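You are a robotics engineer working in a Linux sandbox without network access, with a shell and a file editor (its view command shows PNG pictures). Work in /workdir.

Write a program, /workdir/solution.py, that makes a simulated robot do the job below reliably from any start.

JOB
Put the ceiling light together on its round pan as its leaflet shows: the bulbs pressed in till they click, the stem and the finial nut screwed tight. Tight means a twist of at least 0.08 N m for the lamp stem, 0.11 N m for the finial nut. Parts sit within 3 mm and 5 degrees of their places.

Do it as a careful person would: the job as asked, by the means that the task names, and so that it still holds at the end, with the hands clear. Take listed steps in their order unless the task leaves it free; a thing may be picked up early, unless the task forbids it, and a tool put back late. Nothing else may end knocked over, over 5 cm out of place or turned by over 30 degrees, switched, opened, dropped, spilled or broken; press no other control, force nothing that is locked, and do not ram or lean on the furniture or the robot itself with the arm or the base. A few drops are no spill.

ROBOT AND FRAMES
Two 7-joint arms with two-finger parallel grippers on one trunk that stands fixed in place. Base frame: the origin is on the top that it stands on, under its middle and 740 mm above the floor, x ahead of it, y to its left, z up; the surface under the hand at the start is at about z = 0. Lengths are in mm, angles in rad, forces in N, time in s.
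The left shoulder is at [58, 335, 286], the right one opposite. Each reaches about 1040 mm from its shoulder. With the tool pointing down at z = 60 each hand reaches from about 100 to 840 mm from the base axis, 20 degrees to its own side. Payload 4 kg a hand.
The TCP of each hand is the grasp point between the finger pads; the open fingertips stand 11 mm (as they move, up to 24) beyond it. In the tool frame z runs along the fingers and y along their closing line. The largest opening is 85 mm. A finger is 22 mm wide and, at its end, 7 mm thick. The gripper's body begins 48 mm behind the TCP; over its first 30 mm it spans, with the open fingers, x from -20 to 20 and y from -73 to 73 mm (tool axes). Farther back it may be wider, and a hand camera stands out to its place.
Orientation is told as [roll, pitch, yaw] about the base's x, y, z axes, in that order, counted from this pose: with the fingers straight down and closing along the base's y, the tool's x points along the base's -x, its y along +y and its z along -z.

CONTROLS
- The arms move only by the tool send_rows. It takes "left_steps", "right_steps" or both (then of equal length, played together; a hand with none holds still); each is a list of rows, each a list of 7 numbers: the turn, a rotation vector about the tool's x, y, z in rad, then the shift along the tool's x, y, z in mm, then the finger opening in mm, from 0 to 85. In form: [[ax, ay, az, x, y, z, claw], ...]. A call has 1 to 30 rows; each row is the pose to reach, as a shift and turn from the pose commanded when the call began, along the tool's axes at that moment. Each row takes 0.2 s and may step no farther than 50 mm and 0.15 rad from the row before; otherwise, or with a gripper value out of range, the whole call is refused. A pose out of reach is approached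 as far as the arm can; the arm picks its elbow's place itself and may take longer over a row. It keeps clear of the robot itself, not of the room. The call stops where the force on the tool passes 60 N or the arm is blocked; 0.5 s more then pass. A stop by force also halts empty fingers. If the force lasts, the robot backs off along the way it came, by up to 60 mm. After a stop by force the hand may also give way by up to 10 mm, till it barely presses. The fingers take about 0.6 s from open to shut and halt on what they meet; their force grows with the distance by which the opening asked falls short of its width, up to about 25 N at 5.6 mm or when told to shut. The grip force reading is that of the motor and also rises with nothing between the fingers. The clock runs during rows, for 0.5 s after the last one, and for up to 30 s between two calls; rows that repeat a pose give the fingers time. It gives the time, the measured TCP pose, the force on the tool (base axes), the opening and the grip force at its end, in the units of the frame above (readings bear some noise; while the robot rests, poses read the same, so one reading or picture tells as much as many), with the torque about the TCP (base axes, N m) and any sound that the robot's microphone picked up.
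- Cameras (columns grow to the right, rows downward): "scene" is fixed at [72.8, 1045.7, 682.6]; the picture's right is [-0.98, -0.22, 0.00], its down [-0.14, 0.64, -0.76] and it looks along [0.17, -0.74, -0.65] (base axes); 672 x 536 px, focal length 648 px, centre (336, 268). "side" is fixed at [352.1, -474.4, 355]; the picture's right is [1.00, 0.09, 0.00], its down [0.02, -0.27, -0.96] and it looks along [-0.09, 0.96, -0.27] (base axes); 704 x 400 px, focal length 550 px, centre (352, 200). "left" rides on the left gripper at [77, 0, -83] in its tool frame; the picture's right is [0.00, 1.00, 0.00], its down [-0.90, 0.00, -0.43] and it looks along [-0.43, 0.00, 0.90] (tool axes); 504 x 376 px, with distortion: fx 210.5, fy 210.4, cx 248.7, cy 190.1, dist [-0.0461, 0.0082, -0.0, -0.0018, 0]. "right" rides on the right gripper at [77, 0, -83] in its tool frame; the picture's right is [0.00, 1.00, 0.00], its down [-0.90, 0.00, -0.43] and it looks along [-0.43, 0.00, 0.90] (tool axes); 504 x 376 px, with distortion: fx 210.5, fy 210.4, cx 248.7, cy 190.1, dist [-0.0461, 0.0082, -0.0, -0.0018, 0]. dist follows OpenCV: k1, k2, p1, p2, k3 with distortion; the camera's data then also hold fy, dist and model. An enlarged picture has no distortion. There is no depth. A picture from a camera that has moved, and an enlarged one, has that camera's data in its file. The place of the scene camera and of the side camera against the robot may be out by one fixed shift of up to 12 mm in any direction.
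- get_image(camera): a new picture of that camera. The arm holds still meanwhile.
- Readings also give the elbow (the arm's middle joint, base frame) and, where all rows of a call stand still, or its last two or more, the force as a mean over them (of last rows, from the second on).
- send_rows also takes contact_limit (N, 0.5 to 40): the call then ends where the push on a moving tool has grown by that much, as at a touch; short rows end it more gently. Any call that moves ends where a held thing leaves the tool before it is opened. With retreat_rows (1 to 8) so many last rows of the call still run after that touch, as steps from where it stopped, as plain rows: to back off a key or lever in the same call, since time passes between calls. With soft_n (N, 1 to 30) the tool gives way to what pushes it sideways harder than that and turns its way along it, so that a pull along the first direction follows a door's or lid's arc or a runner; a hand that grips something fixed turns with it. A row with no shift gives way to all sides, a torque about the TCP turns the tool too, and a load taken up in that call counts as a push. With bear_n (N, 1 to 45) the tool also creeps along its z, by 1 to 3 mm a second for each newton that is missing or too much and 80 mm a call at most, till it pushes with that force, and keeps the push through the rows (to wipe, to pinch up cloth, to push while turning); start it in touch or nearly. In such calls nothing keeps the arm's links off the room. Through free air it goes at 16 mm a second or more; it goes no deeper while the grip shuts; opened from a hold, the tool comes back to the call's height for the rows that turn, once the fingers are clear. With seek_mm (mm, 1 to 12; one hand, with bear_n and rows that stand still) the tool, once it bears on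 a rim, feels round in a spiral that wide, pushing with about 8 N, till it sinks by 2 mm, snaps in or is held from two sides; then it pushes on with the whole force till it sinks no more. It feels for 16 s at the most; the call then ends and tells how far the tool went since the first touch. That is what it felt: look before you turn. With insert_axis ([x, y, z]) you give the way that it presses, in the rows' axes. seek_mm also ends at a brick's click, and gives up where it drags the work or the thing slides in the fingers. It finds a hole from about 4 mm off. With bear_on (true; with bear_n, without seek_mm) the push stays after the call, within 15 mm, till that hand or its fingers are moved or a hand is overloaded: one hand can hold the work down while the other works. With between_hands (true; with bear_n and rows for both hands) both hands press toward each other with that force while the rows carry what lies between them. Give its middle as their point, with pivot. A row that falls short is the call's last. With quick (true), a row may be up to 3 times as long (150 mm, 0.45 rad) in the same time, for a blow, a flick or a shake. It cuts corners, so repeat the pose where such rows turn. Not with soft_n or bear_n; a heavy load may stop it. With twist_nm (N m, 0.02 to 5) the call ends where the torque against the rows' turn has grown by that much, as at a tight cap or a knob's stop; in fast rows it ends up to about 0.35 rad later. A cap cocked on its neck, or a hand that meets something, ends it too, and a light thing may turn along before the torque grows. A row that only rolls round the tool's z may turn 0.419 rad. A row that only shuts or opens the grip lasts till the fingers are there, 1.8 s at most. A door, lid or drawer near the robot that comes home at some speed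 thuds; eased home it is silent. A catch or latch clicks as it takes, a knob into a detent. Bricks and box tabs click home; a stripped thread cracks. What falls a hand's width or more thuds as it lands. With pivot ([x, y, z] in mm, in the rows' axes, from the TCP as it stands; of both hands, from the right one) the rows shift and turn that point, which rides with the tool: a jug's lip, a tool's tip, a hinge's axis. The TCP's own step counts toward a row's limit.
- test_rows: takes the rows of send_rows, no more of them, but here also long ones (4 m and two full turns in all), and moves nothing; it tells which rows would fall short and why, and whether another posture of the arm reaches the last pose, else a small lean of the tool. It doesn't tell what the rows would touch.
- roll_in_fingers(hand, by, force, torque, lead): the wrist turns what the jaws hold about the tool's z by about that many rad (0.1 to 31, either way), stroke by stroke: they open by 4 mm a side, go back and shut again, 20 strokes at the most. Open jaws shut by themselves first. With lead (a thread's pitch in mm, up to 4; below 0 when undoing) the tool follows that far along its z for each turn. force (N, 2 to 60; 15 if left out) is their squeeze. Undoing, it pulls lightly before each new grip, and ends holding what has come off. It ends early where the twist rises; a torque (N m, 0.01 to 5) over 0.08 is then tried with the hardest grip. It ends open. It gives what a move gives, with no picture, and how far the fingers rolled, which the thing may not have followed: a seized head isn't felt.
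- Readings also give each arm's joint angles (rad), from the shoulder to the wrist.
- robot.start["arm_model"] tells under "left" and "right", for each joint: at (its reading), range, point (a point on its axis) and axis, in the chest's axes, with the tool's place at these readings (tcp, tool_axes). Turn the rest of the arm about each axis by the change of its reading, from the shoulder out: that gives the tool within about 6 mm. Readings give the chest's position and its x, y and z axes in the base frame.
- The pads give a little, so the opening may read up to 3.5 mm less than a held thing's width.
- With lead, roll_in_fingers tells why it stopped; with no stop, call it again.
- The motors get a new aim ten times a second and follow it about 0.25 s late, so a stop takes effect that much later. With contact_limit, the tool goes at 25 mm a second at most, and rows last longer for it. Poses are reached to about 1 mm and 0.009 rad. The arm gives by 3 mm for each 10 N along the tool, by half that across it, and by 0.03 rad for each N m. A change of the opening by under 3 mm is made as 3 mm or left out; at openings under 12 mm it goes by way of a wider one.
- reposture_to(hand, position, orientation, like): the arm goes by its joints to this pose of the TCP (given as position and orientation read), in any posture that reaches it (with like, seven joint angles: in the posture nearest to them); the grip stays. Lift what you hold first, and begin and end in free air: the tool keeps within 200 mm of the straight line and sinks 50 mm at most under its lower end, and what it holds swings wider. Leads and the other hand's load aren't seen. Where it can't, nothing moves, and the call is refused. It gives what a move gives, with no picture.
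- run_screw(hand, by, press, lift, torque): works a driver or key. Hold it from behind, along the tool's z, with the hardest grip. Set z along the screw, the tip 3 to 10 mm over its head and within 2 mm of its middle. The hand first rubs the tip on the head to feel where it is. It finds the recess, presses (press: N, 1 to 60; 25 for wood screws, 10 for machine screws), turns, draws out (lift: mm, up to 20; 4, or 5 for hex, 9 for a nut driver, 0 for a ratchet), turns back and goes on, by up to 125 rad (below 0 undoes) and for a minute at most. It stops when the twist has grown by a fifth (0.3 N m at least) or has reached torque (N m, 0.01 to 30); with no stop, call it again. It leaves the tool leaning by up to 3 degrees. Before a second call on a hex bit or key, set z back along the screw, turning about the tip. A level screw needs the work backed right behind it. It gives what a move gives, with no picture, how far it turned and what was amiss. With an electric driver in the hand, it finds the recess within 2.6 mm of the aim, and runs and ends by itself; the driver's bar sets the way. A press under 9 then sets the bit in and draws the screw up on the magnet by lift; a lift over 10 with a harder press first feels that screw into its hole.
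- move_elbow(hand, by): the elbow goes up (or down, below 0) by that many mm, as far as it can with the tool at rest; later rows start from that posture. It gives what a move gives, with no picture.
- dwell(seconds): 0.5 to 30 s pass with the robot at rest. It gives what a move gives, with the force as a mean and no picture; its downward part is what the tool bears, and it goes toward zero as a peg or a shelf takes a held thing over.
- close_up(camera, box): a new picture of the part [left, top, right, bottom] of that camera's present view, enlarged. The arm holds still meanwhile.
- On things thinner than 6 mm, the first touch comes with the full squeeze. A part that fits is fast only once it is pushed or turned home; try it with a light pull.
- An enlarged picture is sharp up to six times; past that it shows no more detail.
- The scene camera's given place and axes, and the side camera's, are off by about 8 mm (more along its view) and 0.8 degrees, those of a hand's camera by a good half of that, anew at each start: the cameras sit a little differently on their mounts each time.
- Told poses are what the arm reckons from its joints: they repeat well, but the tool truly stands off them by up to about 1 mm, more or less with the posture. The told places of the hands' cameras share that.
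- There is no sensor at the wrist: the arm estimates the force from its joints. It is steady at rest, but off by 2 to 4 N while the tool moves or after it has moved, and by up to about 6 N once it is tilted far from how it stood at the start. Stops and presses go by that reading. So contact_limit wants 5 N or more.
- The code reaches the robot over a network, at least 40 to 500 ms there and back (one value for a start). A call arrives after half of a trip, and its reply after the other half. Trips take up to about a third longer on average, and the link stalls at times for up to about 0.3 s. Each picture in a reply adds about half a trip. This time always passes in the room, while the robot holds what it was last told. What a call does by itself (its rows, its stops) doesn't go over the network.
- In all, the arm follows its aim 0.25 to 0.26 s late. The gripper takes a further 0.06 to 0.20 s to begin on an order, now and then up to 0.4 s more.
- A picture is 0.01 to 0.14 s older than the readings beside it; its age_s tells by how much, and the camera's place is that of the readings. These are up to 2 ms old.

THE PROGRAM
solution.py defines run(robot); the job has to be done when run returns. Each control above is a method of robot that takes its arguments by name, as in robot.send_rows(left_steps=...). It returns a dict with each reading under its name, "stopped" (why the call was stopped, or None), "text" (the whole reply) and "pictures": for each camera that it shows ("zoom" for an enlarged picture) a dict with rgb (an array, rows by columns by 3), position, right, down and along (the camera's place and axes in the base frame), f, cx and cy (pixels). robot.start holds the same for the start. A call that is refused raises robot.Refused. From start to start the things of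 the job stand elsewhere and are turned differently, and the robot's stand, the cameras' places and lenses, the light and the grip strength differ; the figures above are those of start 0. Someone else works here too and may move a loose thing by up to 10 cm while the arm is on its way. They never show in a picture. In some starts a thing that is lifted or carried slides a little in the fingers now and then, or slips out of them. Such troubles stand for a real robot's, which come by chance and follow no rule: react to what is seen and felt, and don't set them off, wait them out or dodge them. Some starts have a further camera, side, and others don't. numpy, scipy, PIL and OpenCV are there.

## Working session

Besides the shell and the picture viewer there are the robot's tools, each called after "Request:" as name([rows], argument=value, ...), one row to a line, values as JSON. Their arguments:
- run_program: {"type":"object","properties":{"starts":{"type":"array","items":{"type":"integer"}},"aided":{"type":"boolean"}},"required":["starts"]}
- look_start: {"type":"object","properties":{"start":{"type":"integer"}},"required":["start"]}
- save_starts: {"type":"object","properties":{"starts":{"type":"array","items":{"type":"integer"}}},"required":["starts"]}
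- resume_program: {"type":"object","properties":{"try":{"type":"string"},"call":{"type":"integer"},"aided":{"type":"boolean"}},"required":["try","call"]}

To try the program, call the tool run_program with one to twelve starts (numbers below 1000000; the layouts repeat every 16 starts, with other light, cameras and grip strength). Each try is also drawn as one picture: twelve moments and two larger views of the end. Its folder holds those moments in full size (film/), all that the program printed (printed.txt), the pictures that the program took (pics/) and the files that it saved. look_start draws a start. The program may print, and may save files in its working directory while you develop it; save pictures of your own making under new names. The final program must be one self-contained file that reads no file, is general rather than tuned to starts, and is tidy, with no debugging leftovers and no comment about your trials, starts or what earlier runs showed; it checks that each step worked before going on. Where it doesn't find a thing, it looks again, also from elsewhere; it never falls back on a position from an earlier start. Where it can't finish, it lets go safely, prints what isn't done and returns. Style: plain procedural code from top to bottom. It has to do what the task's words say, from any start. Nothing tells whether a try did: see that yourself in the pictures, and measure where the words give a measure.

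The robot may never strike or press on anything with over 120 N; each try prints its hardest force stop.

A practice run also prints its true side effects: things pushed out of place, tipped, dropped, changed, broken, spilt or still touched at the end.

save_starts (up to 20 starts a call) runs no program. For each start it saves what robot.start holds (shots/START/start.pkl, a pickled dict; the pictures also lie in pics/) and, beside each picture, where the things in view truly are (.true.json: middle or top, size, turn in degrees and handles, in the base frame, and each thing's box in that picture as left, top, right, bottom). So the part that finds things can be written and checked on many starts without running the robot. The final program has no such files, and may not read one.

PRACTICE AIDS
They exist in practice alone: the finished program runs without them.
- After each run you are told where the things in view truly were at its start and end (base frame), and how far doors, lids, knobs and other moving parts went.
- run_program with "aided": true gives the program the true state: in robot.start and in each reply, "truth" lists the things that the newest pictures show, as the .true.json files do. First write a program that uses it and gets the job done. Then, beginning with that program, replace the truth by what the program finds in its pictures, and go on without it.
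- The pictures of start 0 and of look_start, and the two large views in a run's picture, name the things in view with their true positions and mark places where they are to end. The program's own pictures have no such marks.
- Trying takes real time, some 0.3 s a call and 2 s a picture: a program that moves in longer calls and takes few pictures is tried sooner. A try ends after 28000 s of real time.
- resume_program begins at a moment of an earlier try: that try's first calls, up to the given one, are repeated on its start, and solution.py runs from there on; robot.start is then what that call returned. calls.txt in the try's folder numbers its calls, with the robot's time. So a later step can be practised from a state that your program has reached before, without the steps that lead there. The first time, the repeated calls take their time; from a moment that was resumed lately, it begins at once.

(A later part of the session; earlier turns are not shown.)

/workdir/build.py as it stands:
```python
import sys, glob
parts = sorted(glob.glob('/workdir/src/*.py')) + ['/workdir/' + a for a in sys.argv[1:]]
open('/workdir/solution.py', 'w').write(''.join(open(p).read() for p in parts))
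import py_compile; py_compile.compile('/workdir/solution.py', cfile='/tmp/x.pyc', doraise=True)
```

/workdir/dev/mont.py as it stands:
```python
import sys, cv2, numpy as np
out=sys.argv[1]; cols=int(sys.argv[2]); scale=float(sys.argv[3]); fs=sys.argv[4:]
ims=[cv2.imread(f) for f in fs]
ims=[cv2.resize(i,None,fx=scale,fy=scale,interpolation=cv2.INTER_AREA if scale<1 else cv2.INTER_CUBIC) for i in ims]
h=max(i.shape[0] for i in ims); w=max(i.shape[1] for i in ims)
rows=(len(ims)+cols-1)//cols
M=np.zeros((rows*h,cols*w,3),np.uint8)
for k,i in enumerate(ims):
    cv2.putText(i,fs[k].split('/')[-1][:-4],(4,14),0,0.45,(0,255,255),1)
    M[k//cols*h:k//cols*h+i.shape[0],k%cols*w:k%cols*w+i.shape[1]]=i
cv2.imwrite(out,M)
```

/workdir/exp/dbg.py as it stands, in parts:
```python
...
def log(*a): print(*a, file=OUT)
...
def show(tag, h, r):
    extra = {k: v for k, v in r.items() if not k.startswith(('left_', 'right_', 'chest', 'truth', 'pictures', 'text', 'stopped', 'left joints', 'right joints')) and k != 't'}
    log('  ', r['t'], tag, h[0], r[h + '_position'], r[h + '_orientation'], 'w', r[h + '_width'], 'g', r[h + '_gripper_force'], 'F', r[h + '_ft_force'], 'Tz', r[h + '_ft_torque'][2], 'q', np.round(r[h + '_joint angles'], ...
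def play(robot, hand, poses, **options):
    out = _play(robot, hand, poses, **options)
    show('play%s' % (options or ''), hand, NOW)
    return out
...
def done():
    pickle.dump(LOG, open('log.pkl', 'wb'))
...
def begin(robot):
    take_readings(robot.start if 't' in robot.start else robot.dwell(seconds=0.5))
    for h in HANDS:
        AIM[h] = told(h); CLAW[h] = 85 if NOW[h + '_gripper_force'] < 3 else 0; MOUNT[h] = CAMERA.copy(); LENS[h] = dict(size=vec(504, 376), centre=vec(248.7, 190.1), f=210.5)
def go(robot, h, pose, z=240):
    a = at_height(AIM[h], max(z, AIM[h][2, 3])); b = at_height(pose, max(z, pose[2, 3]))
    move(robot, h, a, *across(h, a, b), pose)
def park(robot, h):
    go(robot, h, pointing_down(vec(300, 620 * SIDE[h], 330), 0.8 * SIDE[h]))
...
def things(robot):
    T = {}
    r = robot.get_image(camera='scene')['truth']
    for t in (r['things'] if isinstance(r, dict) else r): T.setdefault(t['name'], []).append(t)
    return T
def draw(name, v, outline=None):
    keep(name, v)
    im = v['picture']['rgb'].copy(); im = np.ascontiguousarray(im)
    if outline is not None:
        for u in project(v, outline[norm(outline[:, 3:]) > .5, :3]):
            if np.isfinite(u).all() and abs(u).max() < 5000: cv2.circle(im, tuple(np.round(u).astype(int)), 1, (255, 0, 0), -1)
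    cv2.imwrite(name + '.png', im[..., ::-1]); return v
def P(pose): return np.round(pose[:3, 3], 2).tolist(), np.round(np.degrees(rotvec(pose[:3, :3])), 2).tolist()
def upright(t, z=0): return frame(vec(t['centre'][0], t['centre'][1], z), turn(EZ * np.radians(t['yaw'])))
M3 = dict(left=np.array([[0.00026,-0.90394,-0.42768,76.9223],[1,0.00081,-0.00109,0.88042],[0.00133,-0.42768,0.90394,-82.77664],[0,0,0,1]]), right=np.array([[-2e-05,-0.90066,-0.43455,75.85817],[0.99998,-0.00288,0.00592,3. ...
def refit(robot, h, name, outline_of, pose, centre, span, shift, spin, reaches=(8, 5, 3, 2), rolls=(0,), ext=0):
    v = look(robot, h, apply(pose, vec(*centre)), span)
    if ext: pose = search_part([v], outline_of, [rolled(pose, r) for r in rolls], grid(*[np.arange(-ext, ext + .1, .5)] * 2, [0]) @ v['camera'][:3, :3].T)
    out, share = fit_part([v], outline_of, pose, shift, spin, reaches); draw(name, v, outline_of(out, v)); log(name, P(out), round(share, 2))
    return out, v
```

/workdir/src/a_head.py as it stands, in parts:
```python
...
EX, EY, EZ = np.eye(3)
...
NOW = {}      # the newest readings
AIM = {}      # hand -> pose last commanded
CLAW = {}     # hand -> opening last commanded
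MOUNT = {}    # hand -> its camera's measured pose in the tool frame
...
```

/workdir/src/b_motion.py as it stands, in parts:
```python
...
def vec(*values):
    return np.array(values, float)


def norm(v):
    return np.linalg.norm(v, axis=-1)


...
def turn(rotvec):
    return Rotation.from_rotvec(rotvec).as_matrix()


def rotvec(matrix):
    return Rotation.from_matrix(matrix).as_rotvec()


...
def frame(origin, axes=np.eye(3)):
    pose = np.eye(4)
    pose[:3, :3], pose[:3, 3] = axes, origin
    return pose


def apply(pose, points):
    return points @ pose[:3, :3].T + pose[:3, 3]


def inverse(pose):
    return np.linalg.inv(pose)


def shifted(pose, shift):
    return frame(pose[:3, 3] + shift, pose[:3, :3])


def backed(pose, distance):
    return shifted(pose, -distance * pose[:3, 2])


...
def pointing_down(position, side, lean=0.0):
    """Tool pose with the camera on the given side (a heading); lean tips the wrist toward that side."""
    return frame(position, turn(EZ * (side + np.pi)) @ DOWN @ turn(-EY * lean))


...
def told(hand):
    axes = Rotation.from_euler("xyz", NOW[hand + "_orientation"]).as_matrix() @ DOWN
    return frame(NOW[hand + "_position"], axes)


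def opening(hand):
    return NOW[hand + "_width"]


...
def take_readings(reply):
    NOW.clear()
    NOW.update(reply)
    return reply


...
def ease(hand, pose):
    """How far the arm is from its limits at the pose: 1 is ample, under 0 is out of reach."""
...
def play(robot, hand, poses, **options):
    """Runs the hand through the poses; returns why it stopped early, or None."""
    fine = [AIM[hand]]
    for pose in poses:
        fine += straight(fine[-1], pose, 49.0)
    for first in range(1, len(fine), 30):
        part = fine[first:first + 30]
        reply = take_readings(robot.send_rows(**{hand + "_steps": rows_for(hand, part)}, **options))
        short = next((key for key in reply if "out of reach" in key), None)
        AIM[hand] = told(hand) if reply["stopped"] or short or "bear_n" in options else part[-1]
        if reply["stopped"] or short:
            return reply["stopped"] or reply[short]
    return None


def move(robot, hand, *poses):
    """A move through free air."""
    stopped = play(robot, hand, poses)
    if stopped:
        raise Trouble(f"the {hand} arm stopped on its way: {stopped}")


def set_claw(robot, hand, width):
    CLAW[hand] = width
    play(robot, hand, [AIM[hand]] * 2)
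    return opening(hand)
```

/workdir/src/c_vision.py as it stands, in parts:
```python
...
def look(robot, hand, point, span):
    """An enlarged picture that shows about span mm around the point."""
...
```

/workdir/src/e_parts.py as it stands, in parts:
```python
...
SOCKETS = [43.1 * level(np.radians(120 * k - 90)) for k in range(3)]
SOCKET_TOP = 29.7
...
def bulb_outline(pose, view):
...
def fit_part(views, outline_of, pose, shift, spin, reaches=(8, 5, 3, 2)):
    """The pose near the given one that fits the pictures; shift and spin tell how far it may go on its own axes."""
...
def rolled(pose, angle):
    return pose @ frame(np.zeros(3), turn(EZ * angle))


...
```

View /workdir/view/a.png

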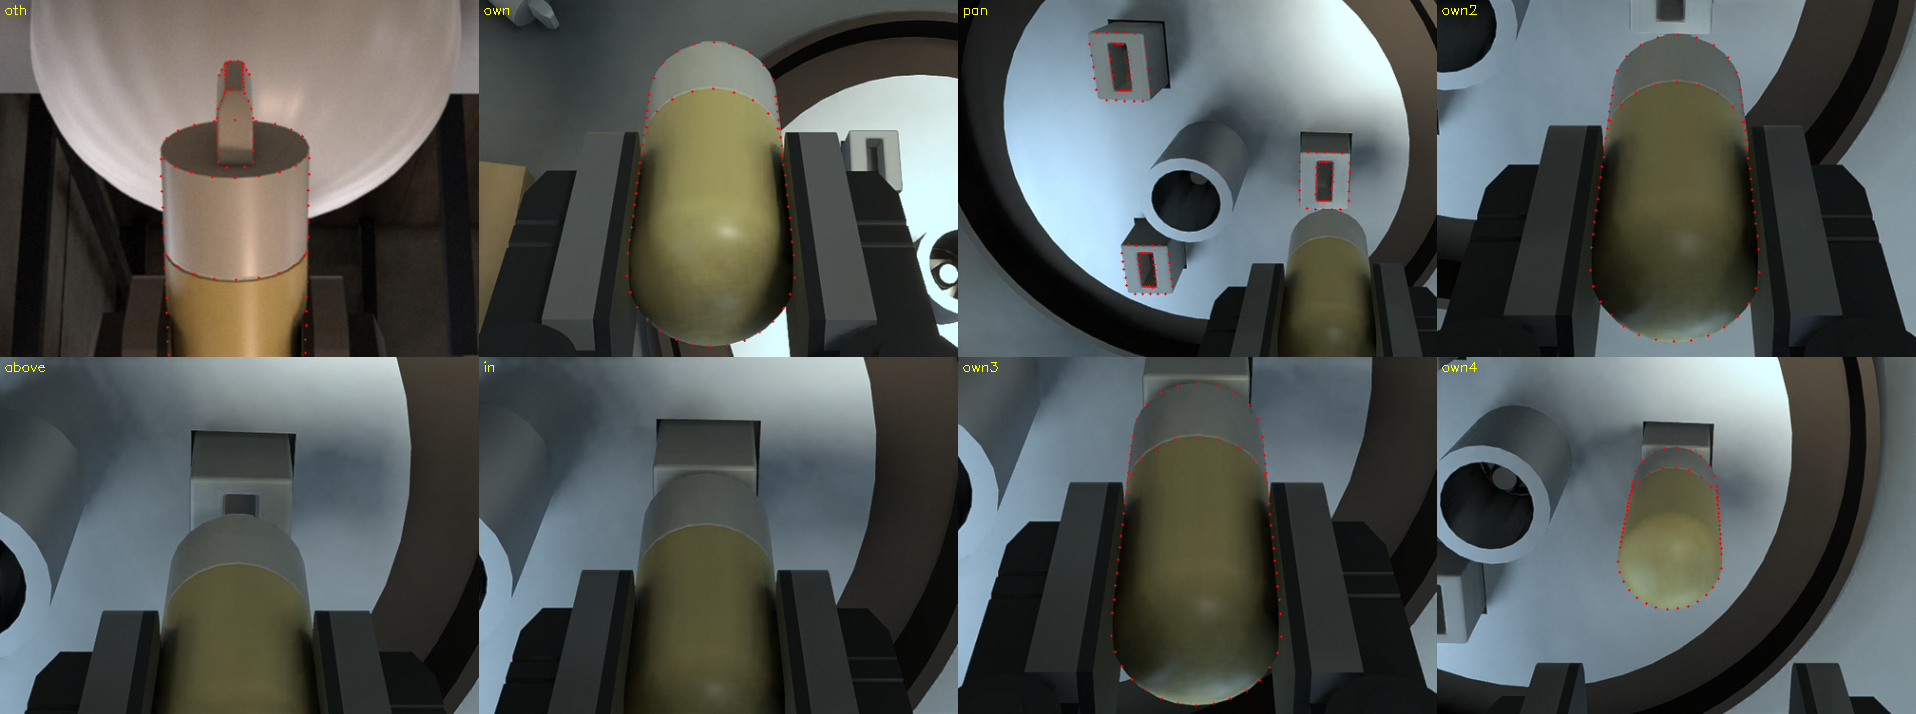

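```bash
cd /workdir; tail -9 runs/013_start3/calls.txt; python3 - <<'EOF'
s=open('/workdir/src/b_motion.py').read()
s=s.replace('''        AIM[hand] = told(hand) if reply["stopped"] or short or "bear_n" in options else part[-1]
''','''        off = inverse(part[-1]) @ told(hand)
        AIM[hand] = part[-1] if norm(off[:3, 3]) < 1.6 and norm(rotvec(off[:3, :3])) < 0.014 else told(hand)
        if reply["stopped"]:
            AIM[hand] = told(hand)
''')
open('/workdir/src/b_motion.py','w').write(s)
EOF
cat > exp/e9.py <<'EOF'
def run(robot):
    begin(robot); MOUNT.update(M3); g, t = 'right', 'left'; CLAW[g] = 45
    pan = frame(vec(305.27, 10.27, -0.73), turn(EZ * np.radians(-89.92)))
    seat = pan @ frame(SOCKETS[0] + SOCKET_TOP * EZ)
    trel = frame(vec(-1.77, -0.07, 62.52), turn(np.radians([179.97, 2.48, 0.96])))
    def state(name):
        v = look(robot, t, seat[:3, 3] + 25 * EZ, 50); own, share = fit_part([v], bulb_outline, v['tool'] @ trel, (2, 2, 2), (.01, .01, 0)); draw(name, v, bulb_outline(own, v))
        log(name, 'tool', P(inverse(seat) @ v['tool'] @ trel), 'seen', P(inverse(seat) @ own), share)
    state('s0')
    play(robot, t, [shifted(AIM[t], -17 * EZ)], contact_limit=6); state('s1')
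    for n in (10, 14, 18, 22, 26, 30):
        play(robot, t, [AIM[t]] * 6, bear_n=n); state(f's{n}')
    log(NOW['text'])
    play(robot, t, [shifted(AIM[t], 3 * EZ)] * 2); state('pull')
    set_claw(robot, t, 32); move(robot, t, backed(AIM[t], 60))
    own, v = refit(robot, t, 'own4', bulb_outline, shifted(seat, -10.8 * EZ), (0, 0, 35), 80, (2, 2, 2), (0.005, 0.005, 0), ext=2)
    log('off', P(inverse(seat) @ own))
    done()
EOF
python3 build.py exp/dbg.py exp/e9.py
```

```text
52 93.9 s close_up
53 95.2 s send_rows
54 95.4 s close_up
55 113.8 s send_rows
56 114.0 s close_up
57 114.3 s close_up
58 116.7 s send_rows
59 117.8 s send_rows
60 117.9 s close_up
```

Request:
resume_program(try="013_start3", call=53, aided=true)

```text
start 3: the program ran to its end; ended at 118 s after 20 calls; force stops 0; side effects: none; picture: runs/014_start3/film.png
truly, at the start (base frame, mm): lamp pan middle [305.0, 10.0, 15.0], turned -90.0 degrees; reflector middle [247.0, -223.0, 20.0], turned -16.0 degrees; dome shade middle [384.0, 291.0, 59.0], turned -177.0 degrees; trim ring middle [477.0, 119.0, 4.0], turned -113.0 degrees; light bulb middle [465.0, -106.0, 11.0], turned 38.0 degrees; light bulb middle [382.0, -358.0, 11.0], turned -110.0 degrees; light bulb middle [368.0, -152.0, 11.0], turned 169.0 degrees; lamp stem middle [473.0, 1.0, 68.0], turned -97.0 degrees; finial nut middle [395.0, 148.0, 13.0], turned 59.0 degrees; leaflet middle [616.0, -1.0, 133.0], turned -90.0 degrees; stem block middle [473.0, 1.0, 13.0], turned -97.0 degrees; bulb block middle [420.0, -190.0, 9.0], turned -90.0 degrees; sign post middle [355.0, -420.0, 47.0], turned -90.0 degrees; ball cap middle [270.0, -425.0, 18.0], turned -90.0 degrees
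truly, at the end (base frame, mm): lamp pan middle [305.0, 9.0, 15.0], turned -90.0 degrees; reflector middle [305.0, 9.0, 28.0], turned -90.0 degrees; dome shade middle [384.0, 291.0, 59.0], turned -177.0 degrees; trim ring middle [477.0, 119.0, 4.0], turned -113.0 degrees; light bulb middle [465.0, -106.0, 11.0], turned 38.0 degrees; light bulb middle [382.0, -358.0, 11.0], turned -110.0 degrees; light bulb middle [262.0, 9.0, 50.0], turned -90.0 degrees; lamp stem middle [473.0, 1.0, 68.0], turned -97.0 degrees; finial nut middle [395.0, 148.0, 13.0], turned 59.0 degrees; stem block middle [473.0, 1.0, 13.0], turned -97.0 degrees; bulb block middle [420.0, -190.0, 9.0], turned -90.0 degrees; five tile middle [359.0, -612.0, 38.0], turned -90.0 degrees; dollar tile middle [359.0, -664.0, 38.0], turned -90.0 degrees; nine tile middle [359.0, -560.0, 38.0], turned -90.0 degrees; two tile middle [359.0, -716.0, 38.0], turned -90.0 degrees; zero tile middle [359.0, -508.0, 38.0], turned -90.0 degrees
```

```bash
cd /workdir; cut -c1-320 runs/014_start3/log.txt
```

```text
s0 tool ([-0.36, 0.25, 2.77], [0.11, -0.08, -0.08]) seen ([-0.53, 0.21, 2.37], [0.06, -0.05, -0.08]) 0.5970149253731343
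   97.4 play{'contact_limit': 6} l [262.1, 9.1, 81.5] [-0.002, 0.011, 1.597] w 20.8 g 27.9 F [-1.5, 0.6, 1.8] Tz 0.09 q [-0.2, 2.1, 0.1, 0.6, 0.4] el 652 stopped in row 1 (left hand): the force on the tool changed by as much as was asked; the commanded pose now lies on the row's line, as far along as the tool got 
s1 tool ([-0.6, -0.03, -10.02], [0.07, -0.07, -0.08]) seen ([-0.32, -0.08, -9.92], [0.05, -0.4, -0.08]) 0.8507462686567164
   99.8 play{'bear_n': 10} l [262.2, 8.9, 81.1] [-0.003, 0.011, 1.597] w 20.8 g 27.8 F [-2.1, 2.2, 9.9] Tz 0.08 q [-0.2, 2.1, 0.1, 0.6, 0.4] el 652  
s10 tool ([-0.36, 0.03, -10.44], [0.09, -0.09, -0.1]) seen ([-0.26, -0.01, -10.21], [0.07, -0.06, -0.1]) 0.8955223880597015
   102.3 play{'bear_n': 14} l [262.0, 9.5, 79.9] [-0.002, 0.013, 1.599] w 20.8 g 27.9 F [-2.6, 3.9, 13.4] Tz 0.12 q [-0.2, 2.1, 0.1, 0.6, 0.4] el 652  {'heard': 'snap'}
s14 tool ([-0.4, -0.17, -11.42], [0.08, -0.15, -0.04]) seen ([-0.02, -0.22, -11.0], [0.07, -0.39, -0.04]) 0.8656716417910447
   104.9 play{'bear_n': 18} l [262.1, 9.3, 79.9] [-0.002, 0.009, 1.599] w 20.8 g 27.2 F [-2.8, 5.3, 17.9] Tz 0.13 q [-0.2, 2.1, 0.1, 0.6, 0.4] el 652  
s18 tool ([-0.56, 0.05, -11.43], [0.06, -0.0, -0.01]) seen ([-0.09, -0.03, -10.97], [0.02, -0.36, -0.01]) 0.8059701492537313
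   107.3 play{'bear_n': 22} l [262.1, 9.2, 79.9] [-0.002, 0.009, 1.599] w 20.8 g 27.3 F [-3.3, 6.4, 22.4] Tz 0.12 q [-0.2, 2.1, 0.1, 0.6, 0.4] el 652  
s22 tool ([-0.38, 0.09, -11.42], [0.06, 0.0, -0.05]) seen ([0.07, 0.01, -10.83], [0.04, -0.19, -0.05]) 0.8059701492537313
   109.7 play{'bear_n': 26} l [262.2, 9.1, 79.9] [-0.003, 0.009, 1.599] w 20.8 g 28.0 F [-3.6, 7.0, 24.9] Tz 0.13 q [-0.2, 2.1, 0.1, 0.6, 0.4] el 652  
s26 tool ([-0.28, 0.09, -11.52], [0.09, 0.0, -0.06]) seen ([0.16, 0.0, -10.94], [0.05, -0.23, -0.06]) 0.7910447761194029
   112.2 play{'bear_n': 30} l [262.5, 8.4, 78.5] [-0.005, 0.013, 1.597] w 20.8 g 27.6 F [-4.6, 6.8, 28.9] Tz 0.17 q [-0.2, 2.1, 0.1, 0.6, 0.4] el 651  
s30 tool ([0.32, 0.06, -12.89], [0.21, -0.19, -0.1]) seen ([0.32, -0.13, -11.05], [0.05, -0.39, -0.1]) 0.8208955223880597
t: 112.2
left_position: [262.5, 8.4, 78.5]
left_orientation: [-0.005, 0.013, 1.597]
left_ft_force: [-4.6, 6.8, 28.9]
left_mean force: [-4.31, 6.55, 28.32]
left_ft_torque: [0.16, 0.1, 0.17]
left_width: 20.8
left_gripper_force: 27.6
left_joint angles: [0.887, 0.52, -0.159, 2.056, 0.145, 0.562, 0.4]
left_elbow: [196.0, 172.1, 651.1]
right_position: [299.5, -619.7, 329.8]
right_orientation: [0.003, -0.002, 2.342]
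right_ft_force: [1.8, -2.1, 0.0]
right_mean force: [1.77, -2.16, -0.04]
right_ft_torque: [0.33, 0.36, -0.14]
right_width: 44.8
right_gripper_force: 0.1
right_joint angles: [-0.946, 0.166, -0.079, 1.604, 0.017, 1.375, 0.065]
right_elbow: [95.9, -388.9, 701.0]
left joints allow a turn about the tool's z of: [3.665, -4.712]
chest position: [-0.1, -0.2, 285.8]
chest axes: [[1.0, 0.0, 0.0003], [0.0, 1.0, 0.0], [-0.0003, 0.0, 1.0]]
   114.0 play l [262.5, 8.3, 78.5] [-0.005, 0.013, 1.597] w 20.8 g 27.7 F [-3.7, 5.2, 21.8] Tz 0.2 q [-0.2, 2.1, 0.1, 0.6, 0.4] el 651  
pull tool ([0.42, 0.05, -12.94], [0.19, -0.16, -0.07]) seen ([0.4, -0.1, -11.2], [0.06, -0.49, -0.07]) 0.8656716417910447
   116.5 play l [262.6, 8.5, 78.4] [-0.003, 0.013, 1.597] w 32.4 g 0.1 F [-0.5, 0.2, 0.3] Tz 0.23 q [-0.2, 2.1, 0.1, 0.6, 0.4] el 651  
   117.6 play l [262.2, 9.4, 129.9] [-0.005, 0.014, 1.597] w 32.4 g 0.0 F [-0.7, -0.7, -0.9] Tz 0.02 q [-0.2, 2.0, 0.1, 0.7, 0.4] el 672  
own4 ([262.06, 9.51, 18.59], [-0.41, -0.27, -89.92]) 0.94
off ([0.7, -0.11, -10.38], [-0.09, -0.43, -0.0])
```

```bash
cd /workdir
cat > exp/e10.py <<'EOF'
def run(robot):
    begin(robot); MOUNT.update(M3); T = things(robot); h, o = 'left', 'right'; CLAW[h] = 32; CLAW[o] = 45
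    pan = frame(vec(305.2, 9.5, -0.5), turn(EZ * np.radians(-89.92)))
    stem = upright(T['lamp stem'][0], 6)
    go(robot, h, pointing_down(stem[:3, 3] + 165 * EZ, -2.0), 180)
    draw('stem', look(robot, h, stem[:3, 3] + 80 * EZ, 90))
    set_claw(robot, h, 40)
    G = pointing_down(vec(*stem[:2, 3], 88), -2.0); play(robot, h, [G], contact_limit=6)
    log(set_claw(robot, h, 0)); move(robot, h, backed(AIM[h], 50)); rel = inverse(G) @ stem
    draw('held', look(robot, h, apply(AIM[h], 20 * EZ), 110))
    H = pointing_down(vec(380, 30, 260), np.pi / 2, np.pi / 4); H = rolled(H, np.pi); log(ease(h, H)); go(robot, h, H, 200)
    p = apply(H, 25 * EZ)
    E = pointing_down(p, np.pi / 2, -np.pi / 4); E = backed(E, 110) @ frame(vec(-50, 0, 0)); log(ease(o, E))
    set_claw(robot, o, 85); go(robot, o, E)
    draw('side', look(robot, o, p, 150)); draw('foot', look(robot, o, apply(H, 65 * EZ), 50)); draw('mid', look(robot, o, apply(H, 25 * EZ), 50)); draw('top', look(robot, o, apply(H, -25 * EZ), 50))
    park(robot, o)
    go(robot, h, pointing_down(pan[:3, 3] + (82 + 56) * EZ, -0.9), 190)
    draw('over', look(robot, h, pan[:3, 3] + 50 * EZ, 70))
    play(robot, h, [shifted(AIM[h], -50 * EZ)], contact_limit=6)
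    draw('down', look(robot, h, pan[:3, 3] + 50 * EZ, 130))
    for k in range(3):
        take_readings(robot.roll_in_fingers(hand=h, by=12.0, force=20, torque=0.15, lead=1.5)); show('roll', h, NOW); AIM[h] = told(h)
        pan2, v = refit(robot, h, f'pan{k}', pan_outline, pan, (0, 0, 29), 120, (2, 2, 2), (0.002, 0.002, 0.2), rolls=np.arange(-1, 1, 0.03), ext=2)
        log(json.dumps(robot.get_image(camera='scene')['truth'])[:0])
    log(NOW['text'])
    done()
import json
EOF
python3 build.py exp/dbg.py exp/e10.py; tail -3 runs/014_start3/calls.txt
```

```text
71 116.5 s send_rows
72 117.6 s send_rows
73 117.8 s close_up
```

Request:
resume_program(try="014_start3", call=72, aided=true)

```text
start 3: the program ran to its end; ended at 259 s after 31 calls; force stops 0; side effects: none; picture: runs/015_start3/film.png
truly, at the start (base frame, mm): lamp pan middle [305.0, 10.0, 15.0], turned -90.0 degrees; reflector middle [247.0, -223.0, 20.0], turned -16.0 degrees; dome shade middle [384.0, 291.0, 59.0], turned -177.0 degrees; trim ring middle [477.0, 119.0, 4.0], turned -113.0 degrees; light bulb middle [465.0, -106.0, 11.0], turned 38.0 degrees; light bulb middle [382.0, -358.0, 11.0], turned -110.0 degrees; light bulb middle [368.0, -152.0, 11.0], turned 169.0 degrees; lamp stem middle [473.0, 1.0, 68.0], turned -97.0 degrees; finial nut middle [395.0, 148.0, 13.0], turned 59.0 degrees; leaflet middle [616.0, -1.0, 133.0], turned -90.0 degrees; stem block middle [473.0, 1.0, 13.0], turned -97.0 degrees; bulb block middle [420.0, -190.0, 9.0], turned -90.0 degrees; sign post middle [355.0, -420.0, 47.0], turned -90.0 degrees; ball cap middle [270.0, -425.0, 18.0], turned -90.0 degrees
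truly, at the end (base frame, mm): lamp pan middle [305.0, 10.0, 15.0], turned -97.0 degrees; reflector middle [305.0, 10.0, 28.0], turned -97.0 degrees; dome shade middle [384.0, 291.0, 59.0], turned -177.0 degrees; trim ring middle [477.0, 119.0, 4.0], turned -113.0 degrees; light bulb middle [465.0, -106.0, 11.0], turned 38.0 degrees; light bulb middle [382.0, -358.0, 11.0], turned -110.0 degrees; light bulb middle [262.0, 15.0, 50.0], turned -97.0 degrees; lamp stem middle [305.0, 10.0, 78.0], turned -38.0 degrees; finial nut middle [395.0, 148.0, 13.0], turned 59.0 degrees; stem block middle [473.0, 1.0, 13.0], turned -97.0 degrees; bulb block middle [420.0, -190.0, 9.0], turned -90.0 degrees; five tile middle [359.0, -612.0, 38.0], turned -90.0 degrees; dollar tile middle [359.0, -664.0, 38.0], turned -90.0 degrees; leaflet middle [616.0, -1.0, 133.0], turned -90.0 degrees; nine tile middle [359.0, -560.0, 38.0], turned -90.0 degrees; two tile middle [359.0, -716.0, 38.0], turned -90.0 degrees
```

```bash
cd /workdir; cut -c1-520 runs/015_start3/log.txt; cd runs/015_start3; python3 ../../dev/mont.py ../../view/a.png 4 0.95 stem.png held.png side.png foot.png mid.png top.png over.png down.png pan0.png pan1.png pan2.png
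```

```text
   120.8 play l [474.0, 1.9, 169.8] [0.005, 0.0, 1.145] w 32.4 g 0.1 F [0.1, -0.2, 0.9] Tz 0.02 q [-0.2, 1.4, 0.2, 1.1, 1.2] el 620  
   122.4 play l [473.8, 1.8, 170.2] [0.003, 0.0, 1.147] w 40.4 g 0.0 F [0.1, -0.2, 0.8] Tz 0.04 q [-0.2, 1.4, 0.2, 1.1, 1.2] el 621  
   126.3 play{'contact_limit': 6} l [472.6, 0.7, 88.6] [0.003, 0.0, 1.147] w 40.4 g 0.1 F [0.5, 0.6, 1.0] Tz -0.07 q [-0.2, 1.5, 0.2, 0.9, 1.2] el 592  
   127.6 play l [472.2, 0.7, 88.2] [0.0, -0.004, 1.139] w 22.4 g 27.4 F [-0.2, 0.4, 0.8] Tz -0.07 q [-0.2, 1.5, 0.2, 0.9, 1.2] el 592  
22.4
   128.7 play l [472.5, 0.9, 138.5] [0.0, -0.004, 1.142] w 22.4 g 27.9 F [0.3, 0.0, -1.3] Tz -0.01 q [-0.2, 1.5, 0.2, 1.0, 1.2] el 611  
1.0
   132.4 play l [379.1, 29.5, 260.6] [-0.004, 0.78, 1.569] w 22.4 g 28.0 F [-0.9, -1.8, -1.1] Tz 0.07 q [-0.7, 2.1, -0.9, 0.7, 1.9] el 688  
1.0
   133.9 play r [299.6, -619.7, 329.7] [0.003, -0.002, 2.342] w 84.8 g 0.1 F [1.8, -2.2, 0.2] Tz -0.13 q [-0.1, 1.6, 0.0, 1.4, 0.1] el 701  
   141.4 play r [379.3, -100.5, 284.4] [-0.002, 0.782, -1.574] w 84.8 g 0.1 F [0.1, -0.7, -0.7] Tz -0.02 q [-0.7, 2.1, -0.8, 1.0, 1.9] el 695  
   150.1 play r [300.0, -620.4, 329.9] [0.002, 0.003, 2.342] w 84.8 g 0.1 F [0.8, -1.1, 1.3] Tz -0.03 q [-0.1, 1.6, 0.0, 1.4, 0.1] el 701  
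   154.4 play l [304.0, 9.1, 137.6] [-0.003, -0.002, 2.239] w 22.4 g 27.9 F [-0.6, -1.0, -0.3] Tz 0.04 q [-0.2, 1.9, 0.1, 0.8, -0.2] el 664  
   157.3 play{'contact_limit': 6} l [305.6, 9.2, 102.1] [-0.002, -0.002, 2.241] w 22.4 g 28.0 F [0.1, -0.5, 1.1] Tz 0.0 q [-0.2, 1.9, 0.2, 0.7, -0.2] el 651 stopped in row 2 (left hand): the force on the tool changed by as much as was asked; the commanded pose now lies on the row's line, as far along as the tool got 
   205.0 roll l [304.8, 9.8, 99.5] [-0.002, -0.012, -0.33] w 34.0 g 0.1 F [0.0, -1.3, -0.2] Tz 0.06 q [-0.9, 1.9, 0.7, 0.9, 1.8] el 608  {'fingers rolled': 12.008, 'strokes': 5}
pan0 ([305.09, 9.62, -0.7], [-0.02, 0.0, -89.72]) 0.59

   245.4 roll l [305.7, 10.1, 98.4] [-0.004, -0.012, 0.054] w 33.2 g 0.3 F [-0.1, 0.6, -0.5] Tz -0.01 q [-0.8, 1.9, 0.7, 0.8, 1.5] el 618 the twist at the wrist rose to the torque asked for {'fingers rolled': 6.388, 'strokes': 4}
pan1 ([305.37, 10.15, -0.56], [0.01, 0.02, -92.45]) 0.57

   258.0 roll l [305.6, 10.1, 98.3] [-0.002, -0.012, -0.051] w 32.4 g 0.1 F [-0.1, -1.6, -0.1] Tz 0.08 q [-0.8, 1.9, 0.7, 0.8, 1.6] el 616 the twist at the wrist rose to the torque asked for {'fingers rolled': 0.035, 'strokes': 2}
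pan2 ([304.5, 10.61, -0.85], [-0.0, 0.01, -96.91]) 0.57

t: 258.0
left_position: [305.6, 10.1, 98.3]
left_orientation: [-0.002, -0.012, -0.051]
left_ft_force: [-0.1, -1.6, -0.1]
left_mean force: [0.12, -1.63, -0.12]
left_ft_torque: [0.23, -0.03, 0.08]
left_width: 32.4
left_gripper_force: 0.1
left_joint angles: [0.356, 0.679, -0.838, 1.941, 0.7, 0.831, 1.611]
left_elbow: [306.9, 246.2, 616.0]
right_position: [300.1, -620.3, 329.9]
right_orientation: [0.002, 0.003, 2.342]
right_ft_force: [0.6, -1.4, 1.3]
right_mean force: [0.6, -1.37, 1.3]
right_ft_torque: [0.13, 0.19, -0.01]
right_width: 84.8
right_gripper_force: 0.1
right_joint angles: [-0.941, 0.162, -0.07, 1.606, 0.014, 1.37, 0.07]
right_elbow: [96.0, -388.2, 701.0]
chest position: [-0.0, -0.2, 285.8]
chest axes: [[1.0, 0.0, 0.0], [0.0, 1.0, 0.0], [0.0, 0.0, 1.0]]
fingers rolled: 0.035
strokes: 2
stopped: the twist at the wrist rose to the torque asked for
```

View /workdir/view/a.png

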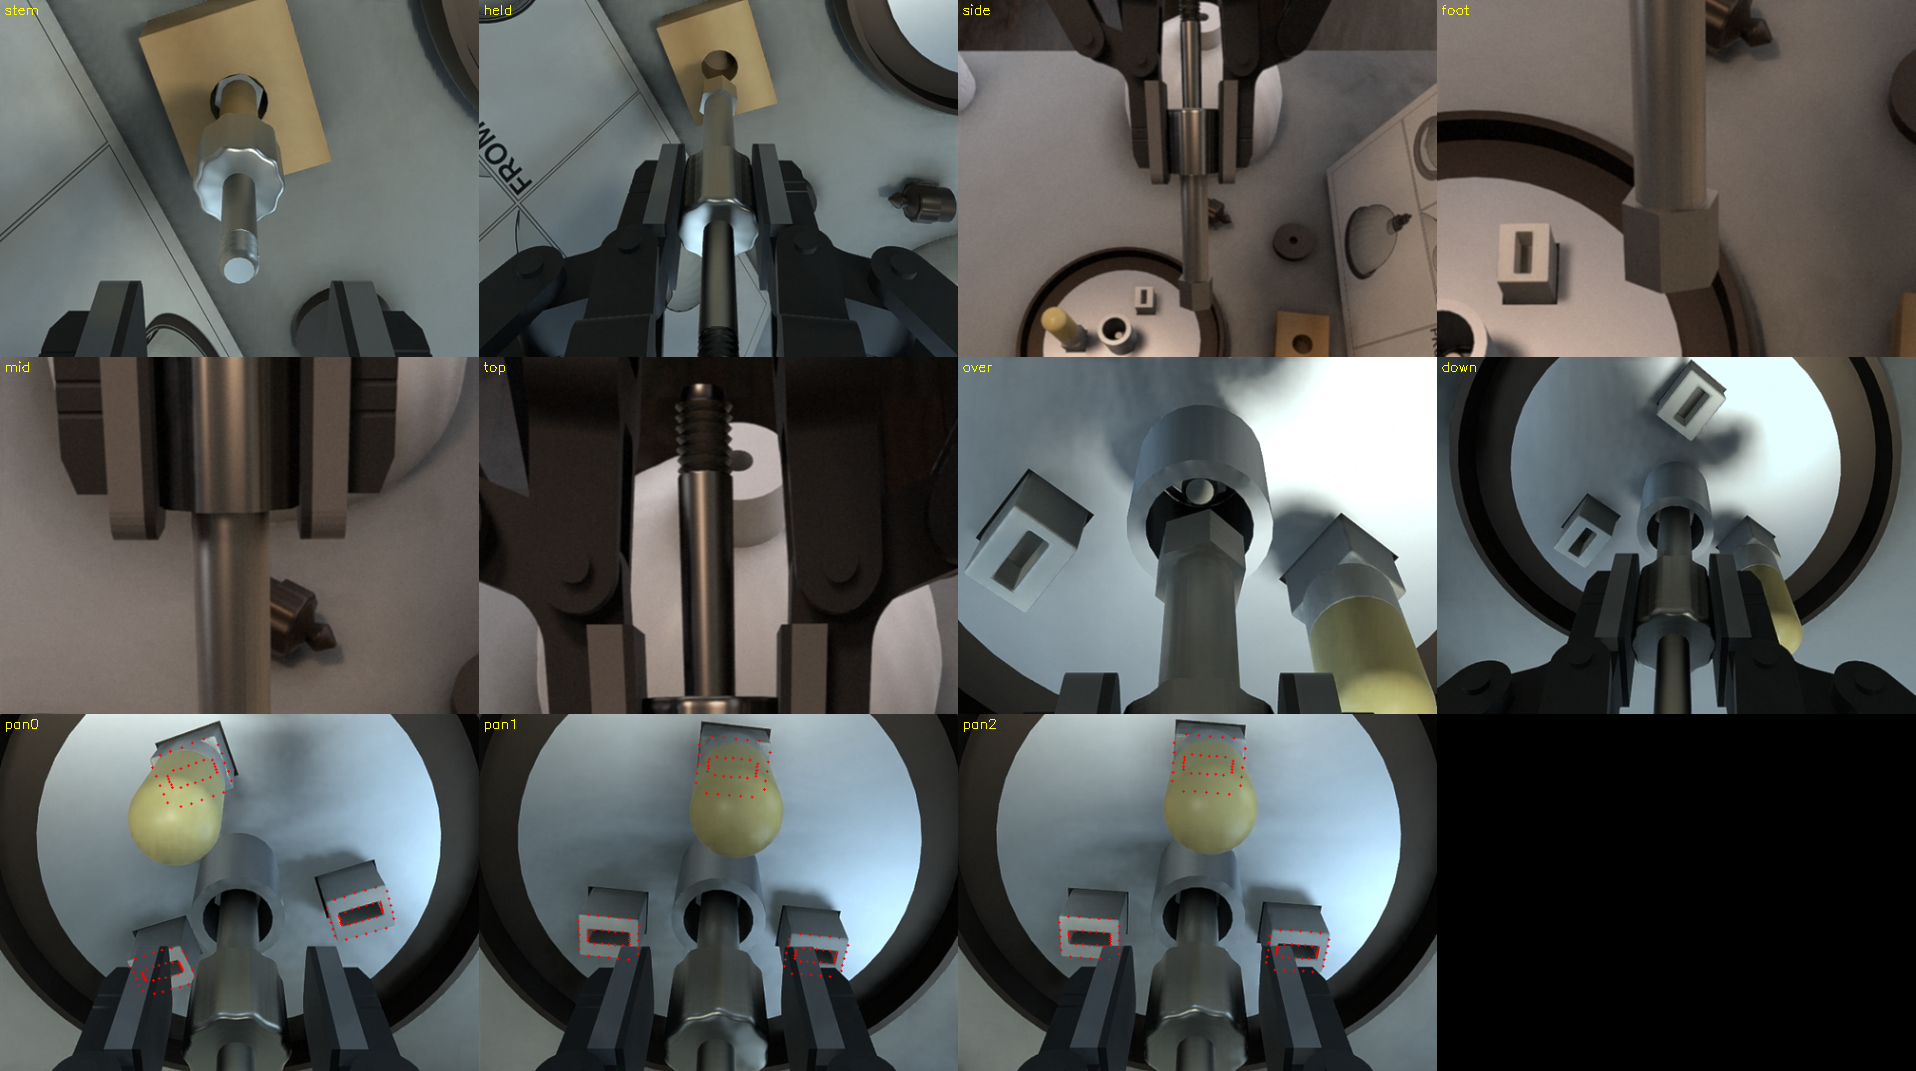

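```bash
cd /workdir; tail -9 runs/015_start3/calls.txt
cat > exp/e11.py <<'EOF'
def run(robot):
    begin(robot); MOUNT.update(M3); h, o = 'left', 'right'; CLAW[h] = 33
    def state(tag):
        T = things(robot); log('      ', tag, 'pan', T['lamp pan'][0]['yaw'], 'stem', T['lamp stem'][0]['yaw'], T['lamp stem'][0]['centre'])
    state('0'); set_claw(robot, h, 0)
    for k in range(8):
        p = rolled(AIM[h], 0.03); play(robot, h, [p, p, p]); state('free')
    for k in range(4):
        p = rolled(AIM[h], -0.03); play(robot, h, [p, p, p]); state('back')
    play(robot, h, [AIM[h]] * 6, bear_n=14)
    for k in range(14):
        p = rolled(AIM[h], 0.03); play(robot, h, [p, p, p]); state('pressed')
    for k in range(14):
        p = rolled(AIM[h], -0.03); play(robot, h, [p, p, p]); state('pressed back')
    done()
EOF
python3 build.py exp/dbg.py exp/e11.py
```

```text
95 205.0 s roll_in_fingers
96 205.2 s close_up
97 205.9 s get_image
98 245.4 s roll_in_fingers
99 245.6 s close_up
100 246.2 s get_image
101 258.0 s roll_in_fingers
102 258.2 s close_up
103 258.9 s get_image
```

Request:
resume_program(try="015_start3", call=98, aided=true)

```text
start 3: the program ran to its end; ended at 311 s after 83 calls; force stops 0; side effects: light stem is still touched; picture: runs/016_start3/film.png
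truly, at the start (base frame, mm): lamp pan middle [305.0, 10.0, 15.0], turned -90.0 degrees; reflector middle [247.0, -223.0, 20.0], turned -16.0 degrees; dome shade middle [384.0, 291.0, 59.0], turned -177.0 degrees; trim ring middle [477.0, 119.0, 4.0], turned -113.0 degrees; light bulb middle [465.0, -106.0, 11.0], turned 38.0 degrees; light bulb middle [382.0, -358.0, 11.0], turned -110.0 degrees; light bulb middle [368.0, -152.0, 11.0], turned 169.0 degrees; lamp stem middle [473.0, 1.0, 68.0], turned -97.0 degrees; finial nut middle [395.0, 148.0, 13.0], turned 59.0 degrees; leaflet middle [616.0, -1.0, 133.0], turned -90.0 degrees; stem block middle [473.0, 1.0, 13.0], turned -97.0 degrees; bulb block middle [420.0, -190.0, 9.0], turned -90.0 degrees; sign post middle [355.0, -420.0, 47.0], turned -90.0 degrees; ball cap middle [270.0, -425.0, 18.0], turned -90.0 degrees
truly, at the end (base frame, mm): lamp pan middle [305.0, 10.0, 15.0], turned -99.0 degrees; reflector middle [305.0, 10.0, 28.0], turned -99.0 degrees; dome shade middle [384.0, 291.0, 59.0], turned -177.0 degrees; trim ring middle [477.0, 119.0, 4.0], turned -113.0 degrees; light bulb middle [465.0, -106.0, 11.0], turned 38.0 degrees; light bulb middle [382.0, -358.0, 11.0], turned -110.0 degrees; light bulb middle [263.0, 17.0, 50.0], turned -99.0 degrees; lamp stem middle [305.0, 10.0, 79.0], turned -20.0 degrees; finial nut middle [395.0, 148.0, 13.0], turned 59.0 degrees; stem block middle [473.0, 1.0, 13.0], turned -97.0 degrees; bulb block middle [420.0, -190.0, 9.0], turned -90.0 degrees; five tile middle [359.0, -612.0, 38.0], turned -90.0 degrees; dollar tile middle [359.0, -664.0, 38.0], turned -90.0 degrees; leaflet middle [616.0, -1.0, 133.0], turned -90.0 degrees; nine tile middle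 [359.0, -560.0, 38.0], turned -90.0 degrees; two tile middle [359.0, -716.0, 38.0], turned -90.0 degrees
```

```bash
cd /workdir; cut -c1-200 runs/016_start3/log.txt | sed 's/q \[.*el [0-9]*//' | paste - - | cut -c1-220
```

```text
       0 pan -93.0 stem -35.0 [306.0, 10.0, 78.0]	   247.1 play l [305.7, 10.1, 98.4] [-0.004, -0.012, 0.056] w 21.6 g 27.9 F [0.0, 0.6, -0.4] Tz 0.01   
   248.3 play l [305.8, 10.1, 98.4] [-0.003, -0.012, 0.031] w 21.6 g 27.8 F [0.4, 0.3, -0.3] Tz 0.12   	       free pan -93.0 stem -36.0 [306.0, 10.0, 78.0]
   249.8 play l [306.0, 10.1, 98.5] [-0.002, -0.012, 0.003] w 21.6 g 27.9 F [0.9, -0.3, -0.4] Tz 0.22   	       free pan -93.0 stem -36.0 [306.0, 10.0, 78.0]
   251.4 play l [306.0, 10.0, 98.4] [-0.002, -0.012, -0.028] w 21.6 g 28.3 F [-0.1, 0.0, -0.4] Tz 0.37   	       free pan -93.0 stem -37.0 [305.0, 10.0, 78.0]
   253.0 play l [306.0, 10.2, 98.4] [0.0, -0.012, -0.054] w 21.6 g 27.6 F [0.1, -0.1, 0.1] Tz 0.26   	       free pan -94.0 stem -37.0 [305.0, 10.0, 78.0]
   254.5 play l [306.1, 10.1, 98.4] [0.0, -0.011, -0.084] w 21.6 g 27.8 F [-0.1, 0.1, 0.1] Tz 0.38   	       free pan -95.0 stem -38.0 [305.0, 10.0, 78.0]
   256.0 play l [306.2, 10.2, 98.4] [0.0, -0.01, -0.112] w 21.6 g 28.0 F [0.3, -0.4, -0.3] Tz 0.26   	       free pan -96.0 stem -40.0 [306.0, 10.0, 78.0]
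   257.6 play l [305.2, 10.0, 98.4] [0.0, -0.012, -0.145] w 21.6 g 27.6 F [-0.7, -0.5, -0.5] Tz 0.32   	       free pan -98.0 stem -41.0 [305.0, 10.0, 78.0]
   259.1 play l [305.5, 10.2, 98.4] [0.0, -0.012, -0.171] w 21.6 g 27.8 F [0.1, 0.2, -0.3] Tz 0.4   	       free pan -99.0 stem -43.0 [305.0, 10.0, 78.0]
   260.6 play l [305.5, 10.1, 98.4] [0.0, -0.012, -0.164] w 21.6 g 28.1 F [0.7, 0.4, -0.3] Tz -0.16   	       back pan -99.0 stem -42.0 [305.0, 10.0, 78.0]
   262.2 play l [305.5, 10.2, 98.4] [0.0, -0.012, -0.129] w 21.6 g 27.8 F [0.2, -0.2, 0.3] Tz -0.07   	       back pan -99.0 stem -40.0 [305.0, 10.0, 78.0]
   263.8 play l [305.5, 10.2, 98.4] [0.0, -0.012, -0.101] w 21.6 g 27.9 F [0.6, 0.0, 0.2] Tz -0.23   	       back pan -99.0 stem -39.0 [305.0, 10.0, 78.0]
   265.4 play l [305.5, 10.2, 98.4] [0.0, -0.012, -0.068] w 21.6 g 27.7 F [0.5, -0.2, 0.6] Tz -0.1   	       back pan -99.0 stem -37.0 [305.0, 10.0, 78.0]
   267.5 play{'bear_n': 14} l [305.6, 10.1, 98.4] [0.002, -0.012, -0.066] w 21.6 g 28.0 F [-1.1, 2.5, 12.6] Tz -0.03   	   268.8 play l [305.6, 10.1, 98.4] [0.0, -0.014, -0.093] w 21.6 g 27.7 F [-1.7, 1.9, 12.4] Tz 0.17 
       pressed pan -99.0 stem -39.0 [305.0, 10.0, 78.0]	   270.4 play l [305.6, 10.0, 98.4] [0.0, -0.014, -0.122] w 21.6 g 28.1 F [-1.0, 2.4, 13.3] Tz 0.07   
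       pressed pan -99.0 stem -40.0 [305.0, 10.0, 78.0]	   272.0 play l [305.6, 10.0, 98.4] [0.0, -0.014, -0.153] w 21.6 g 28.0 F [-0.7, 3.2, 13.3] Tz 0.14   
       pressed pan -99.0 stem -42.0 [305.0, 10.0, 78.0]	   273.6 play l [305.6, 10.0, 98.3] [0.0, -0.014, -0.174] w 21.6 g 28.1 F [-0.9, 2.7, 12.3] Tz 0.46   
       pressed pan -99.0 stem -43.0 [305.0, 10.0, 78.0]	   275.2 play l [305.7, 9.9, 98.2] [0.0, -0.016, -0.206] w 22.0 g 27.5 F [-1.1, 2.6, 12.4] Tz 0.4   
       pressed pan -99.0 stem -43.0 [305.0, 10.0, 78.0]	   276.7 play l [305.8, 9.9, 98.1] [-0.002, -0.018, -0.232] w 22.0 g 28.0 F [-1.8, 2.8, 12.9] Tz 0.42   
       pressed pan -99.0 stem -43.0 [305.0, 10.0, 78.0]	   278.3 play l [305.9, 9.8, 97.9] [0.0, -0.019, -0.265] w 22.4 g 27.5 F [-1.5, 3.1, 12.8] Tz 0.33   
       pressed pan -99.0 stem -43.0 [305.0, 10.0, 78.0]	   279.9 play l [305.7, 9.8, 97.8] [-0.002, -0.016, -0.298] w 22.4 g 27.9 F [-1.0, 3.2, 12.3] Tz 0.23   
       pressed pan -99.0 stem -43.0 [305.0, 10.0, 78.0]	   281.4 play l [305.7, 9.8, 97.7] [0.0, -0.018, -0.323] w 22.4 g 28.3 F [-1.6, 3.2, 12.1] Tz 0.35   
       pressed pan -99.0 stem -43.0 [305.0, 10.0, 78.0]	   282.9 play l [305.8, 9.7, 97.6] [-0.001, -0.019, -0.354] w 22.4 g 27.7 F [-1.8, 3.2, 11.9] Tz 0.28   
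       pressed pan -99.0 stem -43.0 [305.0, 10.0, 78.0]	   284.5 play l [306.0, 9.6, 97.5] [0.0, -0.015, -0.386] w 22.4 g 27.9 F [0.0, 1.1, 9.2] Tz 0.22   
       pressed pan -99.0 stem -43.0 [305.0, 10.0, 78.0]	   286.1 play l [305.9, 9.7, 97.4] [0.0, -0.02, -0.412] w 22.4 g 28.0 F [0.1, 0.6, 9.6] Tz 0.33   
       pressed pan -99.0 stem -43.0 [305.0, 10.0, 78.0]	   287.6 play l [306.1, 9.7, 97.2] [0.0, -0.017, -0.45] w 22.4 g 28.0 F [-0.9, 1.0, 9.9] Tz 0.18   
       pressed pan -99.0 stem -43.0 [305.0, 10.0, 78.0]	   289.1 play l [306.1, 9.6, 97.1] [0.002, -0.017, -0.475] w 22.4 g 27.2 F [-1.3, 1.0, 10.3] Tz 0.14   
       pressed pan -99.0 stem -43.0 [305.0, 10.0, 78.0]	   290.6 play l [306.1, 9.7, 97.1] [0.002, -0.017, -0.463] w 22.4 g 27.5 F [-1.1, 1.0, 10.3] Tz -0.18   
       pressed back pan -99.0 stem -42.0 [305.0, 10.0, 78.0]	   292.2 play l [306.1, 9.7, 97.1] [0.002, -0.017, -0.431] w 22.4 g 27.4 F [-0.3, 0.8, 9.6] Tz -0.19   
       pressed back pan -99.0 stem -40.0 [305.0, 10.0, 78.0]	   293.7 play l [306.2, 9.8, 97.1] [0.002, -0.018, -0.403] w 22.4 g 27.9 F [-0.6, 0.6, 9.7] Tz -0.07   
       pressed back pan -99.0 stem -39.0 [305.0, 10.0, 78.0]	   295.2 play l [306.2, 9.8, 97.2] [0.001, -0.019, -0.372] w 22.4 g 27.6 F [-0.9, 0.9, 9.4] Tz -0.12   
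       pressed back pan -99.0 stem -37.0 [305.0, 10.0, 78.0]	   296.8 play l [306.1, 9.8, 97.2] [0.0, -0.019, -0.342] w 22.4 g 28.2 F [0.6, 1.6, 9.1] Tz -0.19   
       pressed back pan -99.0 stem -35.0 [305.0, 10.0, 78.0]	   298.3 play l [306.1, 9.8, 97.2] [0.0, -0.019, -0.311] w 22.4 g 27.0 F [1.1, 1.9, 9.8] Tz -0.05   
       pressed back pan -99.0 stem -34.0 [305.0, 10.0, 78.0]	   299.9 play l [306.1, 9.9, 97.2] [-0.002, -0.018, -0.28] w 22.4 g 27.9 F [1.2, 2.0, 9.3] Tz -0.01   
       pressed back pan -99.0 stem -32.0 [305.0, 10.0, 78.0]	   301.5 play l [306.1, 9.8, 97.2] [0.0, -0.018, -0.251] w 22.4 g 27.5 F [0.3, 3.3, 10.3] Tz -0.04   
       pressed back pan -99.0 stem -30.0 [305.0, 10.0, 79.0]	   303.1 play l [306.1, 9.9, 97.2] [-0.002, -0.019, -0.22] w 22.4 g 27.7 F [0.0, 1.8, 9.2] Tz -0.1   
       pressed back pan -99.0 stem -29.0 [305.0, 10.0, 79.0]	   304.7 play l [306.2, 9.9, 97.2] [-0.002, -0.017, -0.192] w 22.4 g 28.5 F [0.1, 1.7, 8.6] Tz -0.12   
       pressed back pan -99.0 stem -27.0 [305.0, 10.0, 79.0]	   306.2 play l [306.2, 9.9, 97.2] [0.0, -0.018, -0.164] w 22.4 g 27.8 F [-1.3, 2.9, 9.8] Tz -0.05   
       pressed back pan -99.0 stem -26.0 [305.0, 10.0, 79.0]	   307.8 play l [306.1, 9.9, 97.2] [0.0, -0.017, -0.133] w 22.4 g 28.0 F [0.4, 2.5, 9.3] Tz -0.06   
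       pressed back pan -99.0 stem -24.0 [305.0, 10.0, 79.0]	   309.3 play l [306.2, 9.9, 97.2] [0.0, -0.016, -0.098] w 22.4 g 28.1 F [0.4, 2.0, 9.8] Tz -0.08   
       pressed back pan -99.0 stem -22.0 [305.0, 10.0, 79.0]	   310.9 play l [306.2, 9.9, 97.2] [0.0, -0.016, -0.071] w 22.4 g 27.5 F [0.6, 2.7, 9.5] Tz -0.18   
       pressed back pan -99.0 stem -20.0 [305.0, 10.0, 79.0]	
```

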